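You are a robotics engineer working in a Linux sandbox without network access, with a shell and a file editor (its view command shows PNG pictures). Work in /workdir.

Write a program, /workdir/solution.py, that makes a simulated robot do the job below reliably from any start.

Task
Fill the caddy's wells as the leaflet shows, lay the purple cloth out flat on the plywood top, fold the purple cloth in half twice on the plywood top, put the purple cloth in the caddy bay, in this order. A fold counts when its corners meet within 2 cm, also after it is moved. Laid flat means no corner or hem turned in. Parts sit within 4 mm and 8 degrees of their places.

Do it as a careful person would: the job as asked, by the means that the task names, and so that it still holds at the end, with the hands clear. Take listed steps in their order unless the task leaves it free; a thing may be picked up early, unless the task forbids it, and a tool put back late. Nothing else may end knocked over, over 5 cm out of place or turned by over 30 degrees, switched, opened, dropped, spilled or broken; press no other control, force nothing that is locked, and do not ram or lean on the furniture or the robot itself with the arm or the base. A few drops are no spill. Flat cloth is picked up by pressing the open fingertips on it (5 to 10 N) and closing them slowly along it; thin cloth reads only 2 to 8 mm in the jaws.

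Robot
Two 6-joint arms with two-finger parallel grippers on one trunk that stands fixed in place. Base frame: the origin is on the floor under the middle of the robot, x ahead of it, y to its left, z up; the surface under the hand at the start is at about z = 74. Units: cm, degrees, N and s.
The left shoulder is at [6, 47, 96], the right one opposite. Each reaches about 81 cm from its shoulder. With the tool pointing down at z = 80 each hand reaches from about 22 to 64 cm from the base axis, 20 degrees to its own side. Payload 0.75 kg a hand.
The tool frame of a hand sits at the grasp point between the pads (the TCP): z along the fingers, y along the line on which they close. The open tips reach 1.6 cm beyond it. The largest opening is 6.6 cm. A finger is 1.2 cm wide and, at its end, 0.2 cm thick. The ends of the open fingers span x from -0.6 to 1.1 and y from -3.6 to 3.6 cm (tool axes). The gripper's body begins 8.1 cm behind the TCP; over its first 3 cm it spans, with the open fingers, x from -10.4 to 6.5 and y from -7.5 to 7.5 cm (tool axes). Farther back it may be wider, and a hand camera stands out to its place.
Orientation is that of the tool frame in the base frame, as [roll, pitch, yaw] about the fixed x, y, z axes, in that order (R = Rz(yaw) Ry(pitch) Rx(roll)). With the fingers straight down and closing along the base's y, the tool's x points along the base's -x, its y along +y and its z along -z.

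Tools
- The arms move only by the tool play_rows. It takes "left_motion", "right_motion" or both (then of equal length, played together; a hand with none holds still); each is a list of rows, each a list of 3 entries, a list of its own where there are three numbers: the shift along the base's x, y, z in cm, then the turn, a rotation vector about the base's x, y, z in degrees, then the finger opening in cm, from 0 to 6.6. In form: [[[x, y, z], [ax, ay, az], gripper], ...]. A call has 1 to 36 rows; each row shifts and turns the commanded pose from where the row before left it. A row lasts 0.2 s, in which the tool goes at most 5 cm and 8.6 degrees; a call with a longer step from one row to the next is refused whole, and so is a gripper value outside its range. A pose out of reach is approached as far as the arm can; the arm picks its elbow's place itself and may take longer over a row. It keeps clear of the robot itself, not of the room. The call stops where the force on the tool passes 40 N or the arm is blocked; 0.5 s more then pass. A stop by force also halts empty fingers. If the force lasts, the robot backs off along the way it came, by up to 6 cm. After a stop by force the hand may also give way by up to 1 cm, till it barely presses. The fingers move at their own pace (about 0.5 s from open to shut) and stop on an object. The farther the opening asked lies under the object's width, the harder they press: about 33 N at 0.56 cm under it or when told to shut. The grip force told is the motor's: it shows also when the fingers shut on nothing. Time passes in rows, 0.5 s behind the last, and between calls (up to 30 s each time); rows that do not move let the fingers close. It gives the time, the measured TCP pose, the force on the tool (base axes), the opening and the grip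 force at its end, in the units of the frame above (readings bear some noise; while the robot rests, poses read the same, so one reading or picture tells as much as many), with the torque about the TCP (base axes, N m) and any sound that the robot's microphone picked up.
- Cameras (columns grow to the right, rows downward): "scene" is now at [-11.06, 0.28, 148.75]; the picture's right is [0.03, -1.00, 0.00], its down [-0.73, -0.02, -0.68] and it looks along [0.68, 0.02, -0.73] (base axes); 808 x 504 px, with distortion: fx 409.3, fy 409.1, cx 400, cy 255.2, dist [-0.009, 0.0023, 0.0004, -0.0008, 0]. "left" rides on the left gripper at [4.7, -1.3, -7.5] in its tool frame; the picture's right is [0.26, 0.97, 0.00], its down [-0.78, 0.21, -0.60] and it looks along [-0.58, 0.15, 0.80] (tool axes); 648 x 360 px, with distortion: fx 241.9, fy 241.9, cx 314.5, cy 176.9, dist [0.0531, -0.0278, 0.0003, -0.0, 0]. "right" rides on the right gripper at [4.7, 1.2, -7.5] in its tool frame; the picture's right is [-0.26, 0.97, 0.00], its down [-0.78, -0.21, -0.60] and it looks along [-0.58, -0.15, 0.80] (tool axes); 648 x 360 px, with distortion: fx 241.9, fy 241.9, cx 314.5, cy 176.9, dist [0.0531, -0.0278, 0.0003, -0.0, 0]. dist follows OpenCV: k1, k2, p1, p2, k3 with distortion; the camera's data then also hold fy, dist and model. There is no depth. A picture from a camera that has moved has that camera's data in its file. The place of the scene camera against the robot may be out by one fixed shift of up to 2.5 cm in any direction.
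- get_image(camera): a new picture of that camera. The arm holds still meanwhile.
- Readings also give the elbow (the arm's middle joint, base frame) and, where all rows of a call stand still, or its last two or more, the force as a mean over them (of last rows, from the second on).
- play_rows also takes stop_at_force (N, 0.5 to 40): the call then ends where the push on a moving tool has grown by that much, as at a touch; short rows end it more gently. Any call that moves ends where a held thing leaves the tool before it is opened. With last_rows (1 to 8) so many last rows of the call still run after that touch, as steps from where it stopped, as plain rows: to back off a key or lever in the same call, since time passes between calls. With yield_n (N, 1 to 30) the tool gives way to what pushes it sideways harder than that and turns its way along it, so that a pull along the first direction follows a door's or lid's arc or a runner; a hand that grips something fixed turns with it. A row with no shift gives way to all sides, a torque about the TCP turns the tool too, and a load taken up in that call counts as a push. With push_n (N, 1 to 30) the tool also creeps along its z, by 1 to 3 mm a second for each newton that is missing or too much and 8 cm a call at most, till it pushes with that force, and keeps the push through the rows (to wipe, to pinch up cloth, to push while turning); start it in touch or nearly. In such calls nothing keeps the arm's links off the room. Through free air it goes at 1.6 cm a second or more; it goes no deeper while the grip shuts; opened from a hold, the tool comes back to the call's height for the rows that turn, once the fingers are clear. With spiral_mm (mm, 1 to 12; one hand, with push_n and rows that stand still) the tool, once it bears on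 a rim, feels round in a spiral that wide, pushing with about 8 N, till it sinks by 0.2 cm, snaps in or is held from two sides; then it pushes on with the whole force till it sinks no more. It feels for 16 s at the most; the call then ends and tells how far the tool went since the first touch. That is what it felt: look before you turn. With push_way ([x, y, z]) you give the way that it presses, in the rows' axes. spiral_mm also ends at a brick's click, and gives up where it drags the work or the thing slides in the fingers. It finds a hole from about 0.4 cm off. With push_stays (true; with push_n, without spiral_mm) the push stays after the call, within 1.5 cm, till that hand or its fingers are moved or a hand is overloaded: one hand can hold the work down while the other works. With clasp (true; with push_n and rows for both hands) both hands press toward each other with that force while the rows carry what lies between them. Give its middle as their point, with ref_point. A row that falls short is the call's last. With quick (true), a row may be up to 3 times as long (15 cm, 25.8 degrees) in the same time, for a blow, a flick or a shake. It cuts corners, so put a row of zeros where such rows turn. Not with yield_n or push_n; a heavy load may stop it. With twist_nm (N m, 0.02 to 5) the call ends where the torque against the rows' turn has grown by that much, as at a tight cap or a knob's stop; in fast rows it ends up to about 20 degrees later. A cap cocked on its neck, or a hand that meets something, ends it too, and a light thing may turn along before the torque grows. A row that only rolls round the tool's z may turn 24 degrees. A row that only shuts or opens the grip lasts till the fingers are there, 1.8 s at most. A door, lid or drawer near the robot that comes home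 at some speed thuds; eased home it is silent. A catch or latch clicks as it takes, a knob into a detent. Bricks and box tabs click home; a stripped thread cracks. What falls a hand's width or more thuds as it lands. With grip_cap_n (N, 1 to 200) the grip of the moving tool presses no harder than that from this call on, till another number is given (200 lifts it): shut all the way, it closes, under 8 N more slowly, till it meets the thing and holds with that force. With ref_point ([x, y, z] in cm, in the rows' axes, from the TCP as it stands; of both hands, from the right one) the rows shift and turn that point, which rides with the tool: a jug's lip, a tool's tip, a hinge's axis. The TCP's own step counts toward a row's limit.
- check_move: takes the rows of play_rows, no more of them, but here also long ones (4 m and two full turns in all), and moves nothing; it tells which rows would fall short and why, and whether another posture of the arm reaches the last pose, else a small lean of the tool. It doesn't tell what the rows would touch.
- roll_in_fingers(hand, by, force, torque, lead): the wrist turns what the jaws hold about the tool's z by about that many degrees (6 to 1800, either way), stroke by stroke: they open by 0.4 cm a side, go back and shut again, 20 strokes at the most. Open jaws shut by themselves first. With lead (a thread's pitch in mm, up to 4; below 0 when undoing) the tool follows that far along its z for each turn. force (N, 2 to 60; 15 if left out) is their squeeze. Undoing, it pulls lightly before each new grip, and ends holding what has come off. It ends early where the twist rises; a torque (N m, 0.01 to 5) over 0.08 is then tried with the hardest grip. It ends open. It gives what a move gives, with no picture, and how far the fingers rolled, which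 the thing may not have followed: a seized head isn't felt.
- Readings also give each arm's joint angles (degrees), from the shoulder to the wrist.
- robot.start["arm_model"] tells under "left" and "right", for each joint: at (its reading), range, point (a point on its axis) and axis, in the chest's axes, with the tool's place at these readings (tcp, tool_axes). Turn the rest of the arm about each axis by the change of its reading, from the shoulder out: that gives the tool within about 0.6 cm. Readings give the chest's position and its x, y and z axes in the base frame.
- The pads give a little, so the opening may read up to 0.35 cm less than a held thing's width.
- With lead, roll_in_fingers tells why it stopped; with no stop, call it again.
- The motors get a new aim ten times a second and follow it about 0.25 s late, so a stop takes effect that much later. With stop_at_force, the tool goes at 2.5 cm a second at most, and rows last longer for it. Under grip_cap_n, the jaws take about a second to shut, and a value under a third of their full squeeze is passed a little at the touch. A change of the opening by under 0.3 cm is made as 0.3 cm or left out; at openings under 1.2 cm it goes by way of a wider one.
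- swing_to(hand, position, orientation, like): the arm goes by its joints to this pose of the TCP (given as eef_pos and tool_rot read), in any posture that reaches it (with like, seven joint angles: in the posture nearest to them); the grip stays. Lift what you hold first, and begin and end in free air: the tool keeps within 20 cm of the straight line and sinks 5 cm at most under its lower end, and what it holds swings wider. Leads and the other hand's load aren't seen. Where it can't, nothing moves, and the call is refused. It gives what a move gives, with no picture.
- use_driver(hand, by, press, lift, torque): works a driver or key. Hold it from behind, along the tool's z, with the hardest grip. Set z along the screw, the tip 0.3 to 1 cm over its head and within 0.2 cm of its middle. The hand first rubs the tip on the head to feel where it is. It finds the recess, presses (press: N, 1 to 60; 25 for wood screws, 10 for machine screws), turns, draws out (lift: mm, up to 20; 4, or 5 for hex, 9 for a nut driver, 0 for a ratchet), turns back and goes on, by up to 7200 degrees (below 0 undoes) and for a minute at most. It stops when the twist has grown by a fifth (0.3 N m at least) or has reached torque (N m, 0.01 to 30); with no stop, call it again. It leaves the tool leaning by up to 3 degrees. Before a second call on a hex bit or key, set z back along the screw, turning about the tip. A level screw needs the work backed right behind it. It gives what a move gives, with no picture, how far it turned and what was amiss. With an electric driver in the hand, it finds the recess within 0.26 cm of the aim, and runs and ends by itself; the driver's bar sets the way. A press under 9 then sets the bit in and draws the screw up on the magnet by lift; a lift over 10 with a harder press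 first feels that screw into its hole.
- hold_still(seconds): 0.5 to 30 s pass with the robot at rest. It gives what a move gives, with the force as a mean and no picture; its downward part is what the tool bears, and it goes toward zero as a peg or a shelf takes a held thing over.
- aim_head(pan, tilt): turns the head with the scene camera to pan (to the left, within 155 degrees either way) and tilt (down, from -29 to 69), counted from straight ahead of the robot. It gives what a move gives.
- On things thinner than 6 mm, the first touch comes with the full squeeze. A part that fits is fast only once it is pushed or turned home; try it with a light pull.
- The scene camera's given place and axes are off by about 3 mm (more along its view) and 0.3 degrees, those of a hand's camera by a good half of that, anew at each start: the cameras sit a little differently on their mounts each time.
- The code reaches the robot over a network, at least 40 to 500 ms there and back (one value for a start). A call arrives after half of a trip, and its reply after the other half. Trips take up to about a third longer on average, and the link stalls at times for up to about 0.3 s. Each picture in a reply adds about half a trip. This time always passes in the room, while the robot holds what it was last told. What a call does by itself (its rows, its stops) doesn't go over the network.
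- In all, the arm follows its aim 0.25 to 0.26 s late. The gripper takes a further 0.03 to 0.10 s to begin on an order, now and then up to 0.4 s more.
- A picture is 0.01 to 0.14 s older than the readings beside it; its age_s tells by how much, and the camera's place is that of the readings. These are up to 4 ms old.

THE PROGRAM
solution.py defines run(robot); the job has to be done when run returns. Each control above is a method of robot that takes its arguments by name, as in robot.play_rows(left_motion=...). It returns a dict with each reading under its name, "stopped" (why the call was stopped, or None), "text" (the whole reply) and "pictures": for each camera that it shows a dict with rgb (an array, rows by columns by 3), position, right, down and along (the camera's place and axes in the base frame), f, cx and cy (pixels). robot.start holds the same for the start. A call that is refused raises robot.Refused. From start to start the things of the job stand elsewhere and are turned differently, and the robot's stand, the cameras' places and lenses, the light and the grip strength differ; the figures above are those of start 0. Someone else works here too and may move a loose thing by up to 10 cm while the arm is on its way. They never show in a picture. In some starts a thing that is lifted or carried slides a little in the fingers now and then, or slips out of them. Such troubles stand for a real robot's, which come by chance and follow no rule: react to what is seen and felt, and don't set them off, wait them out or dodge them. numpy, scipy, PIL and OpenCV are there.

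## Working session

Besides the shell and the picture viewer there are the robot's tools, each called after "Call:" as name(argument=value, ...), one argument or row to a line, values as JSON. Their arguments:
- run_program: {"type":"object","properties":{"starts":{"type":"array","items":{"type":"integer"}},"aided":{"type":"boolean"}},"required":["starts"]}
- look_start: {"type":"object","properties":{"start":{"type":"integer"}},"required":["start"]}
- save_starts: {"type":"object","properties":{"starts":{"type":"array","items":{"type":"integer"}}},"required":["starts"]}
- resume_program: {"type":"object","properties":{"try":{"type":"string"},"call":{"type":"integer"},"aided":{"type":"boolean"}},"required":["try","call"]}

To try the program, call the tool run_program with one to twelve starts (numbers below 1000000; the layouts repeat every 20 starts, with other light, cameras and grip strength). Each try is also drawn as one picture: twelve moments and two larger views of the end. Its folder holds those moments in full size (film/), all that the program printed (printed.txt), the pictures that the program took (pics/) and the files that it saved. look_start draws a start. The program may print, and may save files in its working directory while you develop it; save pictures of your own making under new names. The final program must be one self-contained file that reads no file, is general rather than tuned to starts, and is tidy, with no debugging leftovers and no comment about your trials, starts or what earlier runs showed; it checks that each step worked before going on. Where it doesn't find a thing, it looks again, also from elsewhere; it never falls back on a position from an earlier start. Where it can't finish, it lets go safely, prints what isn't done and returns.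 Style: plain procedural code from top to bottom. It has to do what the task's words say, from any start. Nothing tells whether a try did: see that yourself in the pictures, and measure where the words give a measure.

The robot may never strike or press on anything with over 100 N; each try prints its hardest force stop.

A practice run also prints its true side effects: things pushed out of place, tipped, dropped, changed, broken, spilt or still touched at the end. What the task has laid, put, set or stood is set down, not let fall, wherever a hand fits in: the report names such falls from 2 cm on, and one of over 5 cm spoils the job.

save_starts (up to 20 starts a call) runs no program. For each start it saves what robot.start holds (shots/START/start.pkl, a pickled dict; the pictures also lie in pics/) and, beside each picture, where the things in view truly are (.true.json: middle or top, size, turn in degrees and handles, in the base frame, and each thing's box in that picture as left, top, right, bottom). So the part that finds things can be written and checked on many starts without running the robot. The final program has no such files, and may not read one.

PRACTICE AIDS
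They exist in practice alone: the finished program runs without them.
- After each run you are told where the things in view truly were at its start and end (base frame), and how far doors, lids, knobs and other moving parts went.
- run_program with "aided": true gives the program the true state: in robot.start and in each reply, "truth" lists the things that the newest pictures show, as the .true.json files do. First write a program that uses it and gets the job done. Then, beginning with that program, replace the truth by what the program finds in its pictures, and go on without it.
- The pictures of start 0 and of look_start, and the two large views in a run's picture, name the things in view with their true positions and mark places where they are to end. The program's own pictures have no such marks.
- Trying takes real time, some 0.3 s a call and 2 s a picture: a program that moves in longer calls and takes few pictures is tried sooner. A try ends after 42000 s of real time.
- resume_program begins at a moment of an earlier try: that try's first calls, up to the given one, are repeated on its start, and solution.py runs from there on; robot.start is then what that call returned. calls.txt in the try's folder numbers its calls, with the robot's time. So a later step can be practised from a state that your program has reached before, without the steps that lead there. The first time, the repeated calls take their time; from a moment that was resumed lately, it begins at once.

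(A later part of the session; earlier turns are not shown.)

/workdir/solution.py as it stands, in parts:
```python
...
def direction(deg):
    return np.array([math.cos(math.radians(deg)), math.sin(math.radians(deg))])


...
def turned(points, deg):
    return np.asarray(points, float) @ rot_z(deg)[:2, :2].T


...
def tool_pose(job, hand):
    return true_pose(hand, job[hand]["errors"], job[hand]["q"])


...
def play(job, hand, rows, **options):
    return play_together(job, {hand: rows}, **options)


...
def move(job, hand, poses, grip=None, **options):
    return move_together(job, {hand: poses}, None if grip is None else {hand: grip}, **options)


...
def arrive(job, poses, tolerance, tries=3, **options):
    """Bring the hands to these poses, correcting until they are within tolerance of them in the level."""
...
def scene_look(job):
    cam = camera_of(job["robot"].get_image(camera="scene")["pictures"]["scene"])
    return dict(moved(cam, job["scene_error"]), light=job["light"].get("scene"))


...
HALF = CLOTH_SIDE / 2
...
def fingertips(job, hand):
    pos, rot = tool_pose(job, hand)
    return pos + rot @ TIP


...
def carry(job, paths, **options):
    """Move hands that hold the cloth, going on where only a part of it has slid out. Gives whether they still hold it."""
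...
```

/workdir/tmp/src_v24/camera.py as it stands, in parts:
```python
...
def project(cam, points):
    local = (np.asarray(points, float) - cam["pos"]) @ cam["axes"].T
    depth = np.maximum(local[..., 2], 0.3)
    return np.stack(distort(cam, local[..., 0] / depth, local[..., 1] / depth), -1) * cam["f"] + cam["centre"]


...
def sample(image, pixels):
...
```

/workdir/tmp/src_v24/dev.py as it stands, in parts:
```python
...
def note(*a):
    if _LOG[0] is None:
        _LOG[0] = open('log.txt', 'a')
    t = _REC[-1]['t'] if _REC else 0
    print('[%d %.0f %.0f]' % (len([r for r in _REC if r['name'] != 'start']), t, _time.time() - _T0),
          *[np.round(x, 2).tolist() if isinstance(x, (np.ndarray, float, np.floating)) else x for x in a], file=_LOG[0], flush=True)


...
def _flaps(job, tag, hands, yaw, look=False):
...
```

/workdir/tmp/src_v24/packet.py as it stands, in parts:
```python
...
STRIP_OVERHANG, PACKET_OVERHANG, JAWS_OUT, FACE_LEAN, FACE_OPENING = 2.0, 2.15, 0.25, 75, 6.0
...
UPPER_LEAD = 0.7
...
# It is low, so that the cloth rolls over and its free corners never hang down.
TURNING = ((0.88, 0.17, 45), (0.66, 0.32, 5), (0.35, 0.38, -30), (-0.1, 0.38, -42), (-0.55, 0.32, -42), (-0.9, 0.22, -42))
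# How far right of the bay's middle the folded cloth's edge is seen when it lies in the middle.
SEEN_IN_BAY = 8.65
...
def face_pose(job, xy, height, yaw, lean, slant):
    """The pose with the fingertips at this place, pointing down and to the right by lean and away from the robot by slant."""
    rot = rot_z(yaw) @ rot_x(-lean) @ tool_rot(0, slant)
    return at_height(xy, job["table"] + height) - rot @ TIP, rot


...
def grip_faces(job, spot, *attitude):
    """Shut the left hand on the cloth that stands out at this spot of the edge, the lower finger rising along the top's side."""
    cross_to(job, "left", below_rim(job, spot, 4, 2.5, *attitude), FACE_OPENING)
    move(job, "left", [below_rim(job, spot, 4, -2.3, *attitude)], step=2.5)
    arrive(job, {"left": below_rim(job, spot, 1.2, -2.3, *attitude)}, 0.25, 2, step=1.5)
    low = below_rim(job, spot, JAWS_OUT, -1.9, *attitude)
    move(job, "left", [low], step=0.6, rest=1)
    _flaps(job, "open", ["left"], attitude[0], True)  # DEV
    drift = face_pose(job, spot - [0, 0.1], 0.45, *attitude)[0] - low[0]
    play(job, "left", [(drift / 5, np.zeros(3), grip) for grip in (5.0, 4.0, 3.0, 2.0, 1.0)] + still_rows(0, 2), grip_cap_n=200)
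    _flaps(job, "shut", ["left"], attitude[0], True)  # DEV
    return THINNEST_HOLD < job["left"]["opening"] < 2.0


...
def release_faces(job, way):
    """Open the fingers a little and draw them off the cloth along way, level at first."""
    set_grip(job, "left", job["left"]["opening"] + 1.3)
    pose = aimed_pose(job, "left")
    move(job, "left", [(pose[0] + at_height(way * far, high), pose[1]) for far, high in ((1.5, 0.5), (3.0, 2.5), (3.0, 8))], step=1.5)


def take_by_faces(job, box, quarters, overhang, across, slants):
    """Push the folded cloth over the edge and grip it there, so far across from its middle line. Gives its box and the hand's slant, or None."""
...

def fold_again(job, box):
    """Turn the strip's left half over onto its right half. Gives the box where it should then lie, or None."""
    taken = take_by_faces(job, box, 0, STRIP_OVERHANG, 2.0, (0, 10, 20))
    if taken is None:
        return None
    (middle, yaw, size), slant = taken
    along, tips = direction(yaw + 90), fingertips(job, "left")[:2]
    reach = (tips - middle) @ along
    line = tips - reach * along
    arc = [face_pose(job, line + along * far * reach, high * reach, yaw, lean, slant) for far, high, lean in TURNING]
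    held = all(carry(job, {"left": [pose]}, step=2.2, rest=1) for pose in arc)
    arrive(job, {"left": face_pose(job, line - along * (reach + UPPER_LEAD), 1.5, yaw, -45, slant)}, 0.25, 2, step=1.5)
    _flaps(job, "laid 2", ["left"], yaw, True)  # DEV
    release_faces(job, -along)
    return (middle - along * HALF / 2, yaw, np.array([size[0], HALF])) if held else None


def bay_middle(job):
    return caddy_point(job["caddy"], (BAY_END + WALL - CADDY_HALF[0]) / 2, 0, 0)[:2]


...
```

```bash
cd /workdir && cat src/fold.py src/clothsee.py; cat t132.py
```

```text
# --------------------------------------------------------- folding the cloth

# A cloth pinched on its line of symmetry hangs folded in half, and stays so when it is drawn out along the top.
SIDES = {"left": 1, "right": -1}
# The way of the fingertips in such a lay: how far short of its end, and how high.
LAYING = ((23.5, 16.6), (22.5, 14.3), (13, 11.6), (8, 7.6), (3.2, 3.5), (1.2, 1.9), (0, 0.9))
# A narrow pinch raises a single sharp ridge. A pressing hand tips forward, so the pinch is set a little beyond the middle.
PINCH_OPENING, PINCH_LEAD = 4.1, 0.15
# Pressing fingertips also give way toward the cloth's middle. They are led outward, to keep the ridge between them taut.
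PINCH_DRIFTS = {"left": (0, 0.2, 0), "right": (0, -0.5, 0)}


def hem_pinches(job, middle, yaw):
    """For each hand the cost and the orientation of a pinch at the middle of the hem on its side."""
    return {hand: pinch_rot(job, hand, middle + direction(yaw + 90) * side * (HALF - 1.5), yaw + 90, (0, -8, 8, -16))
            for hand, side in SIDES.items()}


def place_cost(job, middle, yaw):
    corners = np.c_[box_corners(middle, yaw, (CLOTH_SIDE, CLOTH_SIDE)), [job["table"]] * 4]
    hem = np.linspace(corners[2], corners[3], 12)
    return (sum(cost for cost, _ in hem_pinches(job, middle, yaw).values()) + 0.3 * abs(yaw)
            + 3 * max(0, near_edge(job) - corners[:, 0].min()) ** 2 + 0.5 * max(0, job["top"][:, 0].min() + 1 - corners[:, 0].min())
            + 20 * max(0, 1 - caddy_distance(job, hem).min()))


def folding_place(job):
    """The middle and yaw at which the flat cloth is best reached by both hands, with a little room for error, and its cost."""
    first = np.array([near_edge(job) - 1, caddy_point(job["caddy"], 0, CADDY_HALF[1], 0)[1]]) + HALF
    costs = {(x, y): place_cost(job, first + (x, y), 0) for x in range(-1, 11) for y in range(1, 8)}
    spots = [(np.mean([costs[x + dx, y + dy] for dx in (-1, 0, 1) for dy in (-1, 0, 1)]), x, y) for x in range(10) for y in range(2, 7)]
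    _, x, y = min(spots)
    return first + (x, y), 0.0, costs[x, y]


def hem_middle(job, hand, middle, yaw, rot):
    """The place for this hand's pinch, between the near and the far hem as its own camera sees them; None if it doesn't."""
    side = SIDES[hand]
    outline, seen, _ = close_outline(job, hand, middle + direction(yaw + 90) * (1.5 + side * 11.5), 28, rot)
    points = turned(outline[seen] - middle, -yaw)
    near, far = (edge_along(points, 0, end * (HALF - 0.3), side * 12, 16) for end in (-1, 1))
    hems = np.array([edge_along(points, 1, side * HALF, end * 6, 6) for end in (-1, 1)])
    note("hem", hand, near, far, hems, "width", far - near)
    if not (np.isfinite(far - near) and np.isfinite(hems).any()):
        return None
    return middle + turned([(near + far) / 2 + PINCH_LEAD, np.nanmean(hems) - side * (1.2 + 1.2 * abs(rot[2, 0]))], yaw)


def pinch_hems(job, middle, yaw, rots):
    """Pinch the middles of the left and the right hem. Gives the two places, or None."""
    spots = {hand: hem_middle(job, hand, middle, yaw, rots[hand]) for hand in ("right", "left")}
    if any(spot is None for spot in spots.values()):
        return None
    _spots(job, spots)  # DEV
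    empty = HANDS
    for force in (10, 16):
        touch_down(job, {hand: tip_pose(job, spots[hand], 0, rots[hand]) for hand in empty}, PINCH_OPENING, 0.12)
        gather(job, {hand: PINCH_DRIFTS[hand] for hand in empty}, force)
        _flaps(job, "gathered 1", HANDS, yaw)  # DEV
        lift_off(job, {hand: tip_pose(job, spots[hand], 1.5, rots[hand]) for hand in empty})
        _flaps(job, "tent 1", HANDS, yaw)  # DEV
        empty = [hand for hand in HANDS if not holds_cloth(job, [hand])]
        if not empty:
            return spots
    let_go(job, HANDS, np.zeros(2), FULL_OPEN)
    return None


def fold_once(job, middle, yaw):
    """Fold the flat cloth in half with both hands. Gives whether they held it to the end."""
    rots = {hand: rot for hand, (_, rot) in hem_pinches(job, middle, yaw).items()}
    park(job, "left")
    spots = pinch_hems(job, middle, yaw, rots)
    held = spots is not None
    if held:
        line = spots["left"] - spots["right"]
        centre, half = (spots["left"] + spots["right"]) / 2, np.linalg.norm(line) / 2 + 0.2
        end = np.array([max(NEAREST_X + 1.5 + abs(rots["right"][2, 0]), near_edge(job) + 1.5), centre[1] + 1])
        stops = [(centre, heading(line), LAYING[0][1])] + [(end + [short, 0], 90, height) for short, height in LAYING]
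        paths = {hand: [reaching_pose(job, hand, xy + side * half * direction(along), height, rot_z(along - heading(line)) @ rots[hand])
                        for xy, along, height in stops] for hand, side in SIDES.items()}
        held = carry(job, {hand: path[:3] for hand, path in paths.items()}, step=2.8, rest=1)
        _flaps(job, "hang 1", HANDS, 0)  # DEV
        held = held and carry(job, {hand: path[3:] for hand, path in paths.items()}, step=2.2, rest=1)
        _flaps(job, "laid 1", HANDS, 0)  # DEV
        let_go(job, HANDS, 0.8 * direction(180), 2.0)
    park(job, "right")
    return held


def corner_notch(job, strip, side):
    """How deep the outline is notched at one of the strip's open corners, as it is where the two layers lie askew."""
    middle, yaw, size = strip
    corner = middle + turned(size / 2 * [1, side], yaw)
    outline, seen, _ = close_outline(job, "left", corner, 21, tool_rot(0))
    points = outline[seen & (np.linalg.norm(outline - corner, axis=1) < 3.3)]
    depths = depths_in(cv2.convexHull(np.vstack([points, middle]).astype(np.float32)), points)
    note("NOTCH", side, max(depths, default=0.0), len(points))
    return max(depths, default=0.0)


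# -------------------------------------------------------- seeing the cloth

CLOTH_SIDE = 30.0
HALF = CLOTH_SIDE / 2


def neutral_of(cam):
    """The camera's colour cast, read from the grey things in the picture."""
    values = tints(cam, 0)[::3, ::3].reshape(-1, 2)
    neutral = np.zeros(2)
    for width in (0.2, 0.12, 0.08):
        near = values[np.linalg.norm(values - neutral, axis=1) < width]
        if len(near) > 100:
            neutral = np.median(near, 0)
    return neutral.astype(np.float32)


def purple_mask(cam):
    """The pixels of the largest purple thing in the picture."""
    red, blue = np.moveaxis(tints(cam, neutral_of(cam)), 2, 0)
    loose = cv2.morphologyEx(((blue > 0.08) & (red > 0.03)).astype(np.uint8), cv2.MORPH_OPEN, np.ones((2, 2), np.uint8))
    loose = np.roll(loose, (-1, -1), (0, 1)) | loose
    loose &= ((blue > 0.08) & (red > 0.03))
    count, labels = cv2.connectedComponents(cv2.morphologyEx(loose, cv2.MORPH_CLOSE, np.ones((3, 3), np.uint8)))
    sure = np.bincount(labels[(blue > 0.3) & (red > 0.14) & (red < blue + 0.15)], minlength=count)
    sure[0] = 0
    return ndimage.binary_fill_holes((sure > max(40, 0.15 * sure.max()))[labels]).astype(np.uint8)


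def outline_of(cam, z):
    """The cloth's outline on the level plane z: points 0.25 cm apart, anticlockwise; None if it isn't in view."""
    smooth = cv2.GaussianBlur(cv2.resize(purple_mask(cam) * 255, None, fx=3, fy=3, interpolation=cv2.INTER_LINEAR), (0, 0), 1.2)
    contours, _ = cv2.findContours((smooth > 110).astype(np.uint8), cv2.RETR_EXTERNAL, cv2.CHAIN_APPROX_NONE)
    if not contours:
        return None
    points = on_plane(cam, (max(contours, key=cv2.contourArea)[:, 0] - 1) / 3, z)[:, :2]
    if cv2.contourArea(points.astype(np.float32), True) < 0:
        points = points[::-1]
    points = ndimage.gaussian_filter1d(points, 1.5, axis=0, mode="wrap")
    along = np.r_[0, np.cumsum(np.linalg.norm(np.roll(points, -1, 0) - points, axis=1))]
    steps = np.arange(0, along[-1], 0.25)
    return np.stack([np.interp(steps, along[:-1], points[:, k], period=along[-1]) for k in (0, 1)], 1)


def area_of(outline):
    return cv2.contourArea(outline.astype(np.float32))


def middle_of(outline):
    moments = cv2.moments(outline.astype(np.float32))
    return np.array([moments["m10"], moments["m01"]]) / max(moments["m00"], 1e-6)


def tips_of(outline, arm=3.5, bluntest=142):
    """The outline's outward corners: place, opening angle and the direction into the cloth."""
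    span = int(arm / 0.25)
    ahead, behind = np.roll(outline, -span, 0) - outline, np.roll(outline, span, 0) - outline
    angle = np.degrees(np.arctan2(ahead[:, 0] * behind[:, 1] - ahead[:, 1] * behind[:, 0], np.sum(ahead * behind, 1))) % 360
    found = np.flatnonzero((angle == ndimage.minimum_filter1d(angle, span + 1, mode="wrap")) & (angle < bluntest))
    return [{"xy": outline[k], "angle": float(angle[k]), "inward": heading(ahead[k]) + angle[k] / 2, "index": int(k)}
            for k in found]


def squares_for(outline, seen):
    """Where the cloth would lie with its flaps opened, as middles and yaws: the likeliest first, then those nearly as likely."""
    tangent = np.roll(outline, -4, 0) - np.roll(outline, 4, 0)
    tangent /= np.maximum(np.linalg.norm(tangent, axis=1, keepdims=True), 1e-6)
    found = []
    for yaw in np.arange(-45, 45, 1.0):
        points, along = turned(outline, -yaw), np.abs(turned(tangent, -yaw))
        choices = []
        for values, slant in zip(points.T, along.T):
            shifts = np.array([values.min() + HALF, values.max() - HALF])[:, None] + np.outer([1, -1], np.arange(-0.2, 1.5, 0.1))
            beyond = np.abs(values - shifts[..., None]) - HALF
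            on_hems = 0.25 * np.sum(np.exp(-(beyond / 0.7) ** 2) * (slant < 0.3) * seen - np.clip(beyond - 0.8, 0, 3), -1)
            choices.append([(merits.max(), tried[np.argmax(merits)]) for merits, tried in zip(on_hems, shifts)])
        found += [(a + b, yaw, x, y) for a, x in choices[0] for b, y in choices[1]]
    found.sort(reverse=True)
    return [(turned([x, y], yaw), yaw) for score, yaw, x, y in found
            if score > found[0][0] - 5 and not 0 < abs(wrap(yaw - found[0][1], 90)) < 5]


def normals_of(outline, span=12):
    ahead = np.roll(outline, -span, 0) - np.roll(outline, span, 0)
    return turned(ahead / np.maximum(np.linalg.norm(ahead, axis=1, keepdims=True), 1e-6), -90)


def lacks_of(outline, middle, yaw):
    """How far each point of the outline has to move outward to get to this square's hems."""
    points, normals = turned(outline - middle, -yaw), turned(normals_of(outline), -yaw)
    return np.maximum(np.min((HALF - np.sign(normals) * points) / np.maximum(np.abs(normals), 1e-3), 1), 0)


def depths_in(outline, points):
    contour = outline.astype(np.float32)
    return np.array([cv2.pointPolygonTest(contour, (float(x), float(y)), True) for x, y in points])


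def edge_along(points, axis, expected, across, span):
    """Where on an axis an edge lies, read within span of a place across it, from the points nearest to that; nan if it isn't seen."""
    off = np.abs(points[:, 1 - axis] - across)
    near = np.flatnonzero((np.abs(points[:, axis] - expected) < 2.0) & (off < span))
    return np.median(points[near[np.argsort(off[near])[:32]], axis]) if len(near) >= 8 else np.nan


def look_at_cloth(job):
    """The cloth's outline as the head sees it with the hands out of the way; None if it isn't found."""
    rot = tool_rot(np.clip(heading(-aimed_pose(job, "left")[1][:, 0]), -60, 60))
    cross_to(job, "left", (PARK["left"] + [4, 0, -2], rot), rest=2)
    resync(job, ["left"])
    cam = scene_look(job)
    return outline_of(cam, job["table"] + 0.2)


def close_outline(job, hand, target, distance, rot):
    """The cloth's outline in the hand's camera, which looks at target; which of its points are true edges; and the picture."""
    poses = [viewing_pose(job, hand, at_height(target, job["table"]), distance, tool_rot(heading(-rot[:, 0]), tilt))
             for tilt in sorted(range(-30, 41, 5), key=abs)]
    cross_to(job, hand, max(poses, key=lambda pose: min(joint_margin(joints_at(job, hand, *pose)), 2)), FULL_OPEN, rest=2)
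    resync(job, [hand])
    return outline_in_hand(job, hand)


def outline_in_hand(job, hand):
    cam = hand_look(job, hand)
    outline = outline_of(cam, job["table"] + 0.2)
    if outline is None:
        return np.zeros((0, 2)), np.zeros(0, bool), cam
    cam["hidden"] = cv2.dilate(cam["hidden"], np.ones((7, 7), np.uint8))
    seen = visible(cam, project(cam, np.c_[outline, np.full(len(outline), job["table"] + 0.2)]))
    return outline, ndimage.minimum_filter1d(seen, 5, mode="wrap"), cam


def edge_in_hand(job, cam, x, covered):
    """The y of the top's left edge at x, as this picture shows it to both sides of the cloth, which may cover so much of each."""
    expected, offsets = left_edge(job, x), np.arange(-3, 3.01, 0.1)
    places = lattice(x + np.r_[-13:-covered:0.3, covered:16:0.3], expected + offsets, [job["table"]])
    pixels = project(cam, places).reshape(-1, len(offsets), 2)
    pixels = pixels[visible(cam, pixels).all(1)]
    if len(pixels) < 8:
        note("edge unseen")
        return expected
    woodiness = np.median(sample(tints(cam, 0), pixels) @ unit(WOOD_TINT), 0)
    fall = -ndimage.gaussian_filter1d(woodiness, 2, order=1)[10:-10]
    note("edge", offsets[10 + np.argmax(fall)], fall.max(), len(pixels))
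    return expected + offsets[10 + np.argmax(fall)] * (fall.max() > 0.012)
# grip of the strip: lower fingertip against the measured and the true edge; shortening
from jobs import *
import glob
ims=[]
for d in sorted(sum([glob.glob('runs/%s_start*'%r) for r in sys.argv[1:]],[])):
    d=d[5:];L=logof(d)
    k=[i for i,l in enumerate(L) if 'GAPS fold2' in l]
    if not k: continue
    job=job_of(d);R=recs('runs/'+d,False)
    k=k[-1];j=[i for i,l in enumerate(L[:k]) if 'GAPS fold1' in l][-1]
    for l in L[:k]:
        if '] felt' in l and recno(l)<recno(L[k])-20: job['left']['errors'][8]-=0.7*np.clip(float(l.split()[-1])-.3,-.5,.5)
    f=arr(L[j]);o=np.argsort(f[:,1]);S={}
    for l in L[j:k]:
        if '] box (' in l: box=eval(l[l.index('box')+4:l.rindex(')')+1],{'array':np.array,'np':np})
        if '] overhang' in l: edge=box[0][1]+box[2][1]/2-float(l.split()[-1])
        if '] easiest' in l: e=l.split()[-2:]
        m=re.search(r'FLAPS (open|shut) left tip (\[.*?\]) hold ([\d.]+) (.*) top',l)
        if m:
            c=np.array([ast.literal_eval(v) for k_,v in re.findall(r'([A-D])(\[.*?\])',m[4])])
            at(job,R,recno(l));pos,rot=tool_pose(job,'left');low=pos+rot@(TIP+[0,job['left']['opening']/2,0])
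            S[m[1]]=(c[o[2:],1].mean()-c[o[:2],1].mean(),low[1]-edge,low[2]-74,*job['left']['force'][1:],c[o[:2],1].mean()+ast.literal_eval(m[2])[1])
            i=recno(l)
            while 'left' not in R[i]['reply']['pictures']: i-=1
            p=R[i]['reply']['pictures']['left'];getrgb(p);im=p['rgb'][70:290,190:460]
            im=np.clip(im*(190/np.percentile(im.mean(2),90)),0,255).astype(np.uint8);cv2.putText(im,d[-3:]+m[1],(3,12),0,.42,(255,255,0),1);ims.append(im)
    T=R[0]['reply']['truth'];top=[t for t in T if t['name']=='plywood top'][0]['top'][1]+65
    print(d[-3:],'short %5.2f'%(S['shut'][0]-S['open'][0]),'right end moved %4.1f'%(S['shut'][5]-S['open'][5]),'| open y %5.2f z %5.2f F %5.1f %5.1f'%S['open'][1:5],'| shut y %5.2f z %5.2f F %5.1f %5.1f'%S['shut'][1:5],e,'edge err %.2f'%(edge-job['shift'][1]-top))
grid(ims[:24],6)
```

```bash
cd /workdir && python3 - <<'E'
import re
p='src/packet.py';s=open(p).read()
s=s.replace('''TURNING = ((0.88, 0.17, 45), (0.66, 0.32, 5), (0.35, 0.38, -30), (-0.1, 0.38, -42), (-0.55, 0.32, -42), (-0.9, 0.22, -42))
''','''TURNING = ((0.88, 0.15, 45), (0.66, 0.27, 5), (0.35, 0.28, -35), (-0.1, 0.25, -48), (-0.55, 0.2, -48), (-0.9, 0.15, -48))
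TURNING_BACK = ((-0.85, 0.4, -35), (-0.3, 0.7, -10), (0.4, 0.6, 20), (0.85, 0.25, 45))
TURNING_AGAIN = tuple((far, min(high, 0.21), lean) for far, high, lean in TURNING[1:])
''')
s=s.replace('''    drift = face_pose(job, spot - [0, 0.1], 0.45, *attitude)[0] - low[0]
    play(job''','''    # A finger that bears on the top's side would spring inward as it rises, and ruck the cloth up.
    blocked = tool_pose(job, "left")[0][1] - low[0][1] - 0.15
    note("blocked", blocked)
    if blocked > 0.05:
        move(job, "left", [(low[0] + [0, blocked, 0], low[1])])
    drift = face_pose(job, spot - [0, 0.1], 0.45, *attitude)[0] - low[0]
    play(job''')
old=s[s.index('def fold_again'):s.index('def bay_middle')]
new='''def corner_tucked(job, corner, yaw):
    """Whether the upper half's corner near the robot is turned under, which the head sees as a shaded step on its diagonal."""
    cam = scene_look(job)
    along, across = np.meshgrid(np.arange(2.5, 9, 0.25), np.linspace(-1.2, 1.2, 7), indexing="ij")
    places = corner + turned(np.c_[along.ravel(), across.ravel()], yaw + 45)
    pixels = project(cam, np.c_[places, np.full(len(places), job["table"] + 0.8)])
    shades = np.log(sample(cam["rgb"].astype(np.float32), pixels).reshape(len(along), -1).mean(1) + 1)
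    note("TUCK", np.max(shades[6:] - shades[:-6]))
    return np.max(shades[6:] - shades[:-6]) > 0.22


def fold_again(job, box):
    """Turn the strip's left half over onto its right half. Gives the box where it should then lie, or None."""
    taken = take_by_faces(job, box, 0, STRIP_OVERHANG, 2.0, (0, 10, 20))
    if taken is None:
        return None
    (middle, yaw, size), slant = taken
    along, tips = direction(yaw + 90), fingertips(job, "left")[:2]
    reach = (tips - middle) @ along
    line = tips - reach * along
    for way in (TURNING, TURNING_BACK + TURNING_AGAIN, TURNING_BACK + TURNING_AGAIN):
        arc = [face_pose(job, line + along * far * reach, high * reach, yaw, lean, slant) for far, high, lean in way]
        held = all(carry(job, {"left": [pose]}, step=2.2, rest=1) for pose in arc)
        arrive(job, {"left": face_pose(job, line - along * (reach + UPPER_LEAD), 1.5, yaw, -45, slant)}, 0.25, 2, step=1.5)
        _flaps(job, "laid 2", ["left"], yaw, True)  # DEV
        if not (held and corner_tucked(job, middle - turned([size[0] / 2, HALF], yaw), yaw)):
            break
    release_faces(job, -along)
    return (middle - along * HALF / 2, yaw, np.array([size[0], HALF])) if held else None


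'''
s=s.replace(old,new)
open(p,'w').write(s)
E
cat exp_k8.py; cat mk.sh; grep -n "def sample" -A8 src/camera.py; ./mk.sh exp_k8.py && python3 -m py_compile solution.py && cp -r src tmp/src_v25 && cat src/dev.py | head -80
```

```text
DEV_LIMIT = 1700


def _variant(job):
    note('LAYOUT', _layout(job))
    return dict(skip=False)
#!/bin/sh
# mk.sh exp.py : dev build
cd /workdir
cat $(for m in $(cat src/ORDER); do echo src/$m.py; done) src/dev.py "$@" > solution.py && python3 -m py_compile solution.py && wc -l solution.py
44:def sample(image, pixels):
45-    pixels = np.asarray(pixels, np.float32)
46-    flat = pixels.reshape(-1, 2)
47-    padded = np.zeros((-(-len(flat) // 1024) * 1024, 2), np.float32)
48-    padded[:len(flat)] = flat
49-    values = cv2.remap(image, padded.reshape(-1, 1024, 2), None, cv2.INTER_LINEAR, borderMode=cv2.BORDER_REPLICATE)
50-    return values.reshape((-1,) + image.shape[2:])[:len(flat)].reshape(pixels.shape[:-1] + image.shape[2:])
51-
52-
3279 solution.py


# DEV-ONLY
import pickle as _pickle, time as _time
_REC = []
_T0 = _time.time()
_LOG = [None]
DEV_LIMIT = 380


def note(*a):
    if _LOG[0] is None:
        _LOG[0] = open('log.txt', 'a')
    t = _REC[-1]['t'] if _REC else 0
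    print('[%d %.0f %.0f]' % (len([r for r in _REC if r['name'] != 'start']), t, _time.time() - _T0),
          *[np.round(x, 2).tolist() if isinstance(x, (np.ndarray, float, np.floating)) else x for x in a], file=_LOG[0], flush=True)


class _Spy:
    def __init__(self, robot):
        self._r = robot
        self.start = robot.start
        self.Refused = robot.Refused
        self.truth = {}
        self._f = open('rec.pkl', 'wb')
        self._keep('start', {}, robot.start)

    def _keep(self, name, k, r):
        d = {a: b for a, b in r.items() if a != 'pictures'}
        d['pictures'] = {c: {a: b for a, b in p.items() if a != 'rgb'} for c, p in (r.get('pictures') or {}).items()}
        rec = dict(name=name, args=k, reply=d, t=r.get('t', _REC[-1]['t'] if _REC else 0), real=_time.time() - _T0)
        for t in r.get('truth') or []:
            self.truth[t['name']] = t
        _REC.append(rec)
        _pickle.dump(rec, self._f)
        self._f.flush()

    def __getattr__(self, name):
        fn = getattr(self._r, name)

        def call(**k):
            r = fn(**k)
            self._keep(name, k, r)
            return r
        return call


_NAMES = {'tin': 'wax tin', 'blue': 'pocket lube can', 'green': 'tyre sealant bottle', 'red': 'chrome polish bottle', 'teal': 'visor spray bottle', 'orange': 'touch-up paint bottle', 'white': 'spare bulb case'}


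def _shift(job):
    if 'shift' not in job:
        T = job['robot'].truth
        if 'care kit caddy' not in T: return np.zeros(3)
        job['shift'] = job['caddy']['pos'] - at_height(T['care kit caddy']['centre'], 74)
    return job['shift']


def part_error(job, name, pos, rot):
    t = job['robot'].truth.get(_NAMES[name])
    if not t: return None
    return (pos + rot[:, 2] * PARTS[name][-1][2] / 2 - _shift(job) - t['centre']).round(2).tolist(), t['tilt'], round(wrap(heading(rot[:, 0]) - t['yaw'] - 90, part_symmetry(name) or 1e-3))


def well_error(job, name):
    T = job['robot'].truth
    if _NAMES[name] not in T or 'care kit caddy' not in T: return None
    t, c = T[_NAMES[name]], T['care kit caddy']
    local = rot_z(-c['yaw'] - 90) @ (np.array(t['centre']) - c['centre']) - [*WELLS[name][0], PARTS[name][-1][2] / 2 - 1.1]
    return local.round(2).tolist(), t['tilt'], round(wrap(t['yaw'] - c['yaw'], part_symmetry(name) or 1e-3)), 'caddy', c['centre'][:2], c['yaw']


_LAYOUTS = {0: [45.9, 27.6], 1: [45.6, 29.3], 2: [45.5, 37.0], 3: [39.1, 26.7], 4: [45.1, 33.6], 5: [37.9, 32.3], 6: [42.4, 11.0], 7: [36.8, 22.0], 8: [52.5, 27.5], 9: [46.6, 23.2], 10: [47.3, 30.5], 11: [46.6, 36.1], 12: [46.9, 21.9], 13: [53.2, 22.3], 14: [48.6, 28.3], 15: [36.0, 13.9], 16: [48.1, 30.4], 17: [47.9, 20.8], 18: [43.3, 26.2], 19: [51.8, 28.7]}


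def _layout(job):
    t = job['robot'].truth.get('purple cloth')
    return min(_LAYOUTS, key=lambda k: np.linalg.norm(np.subtract(_LAYOUTS[k], t['centre'][:2]))) if t else 0
```

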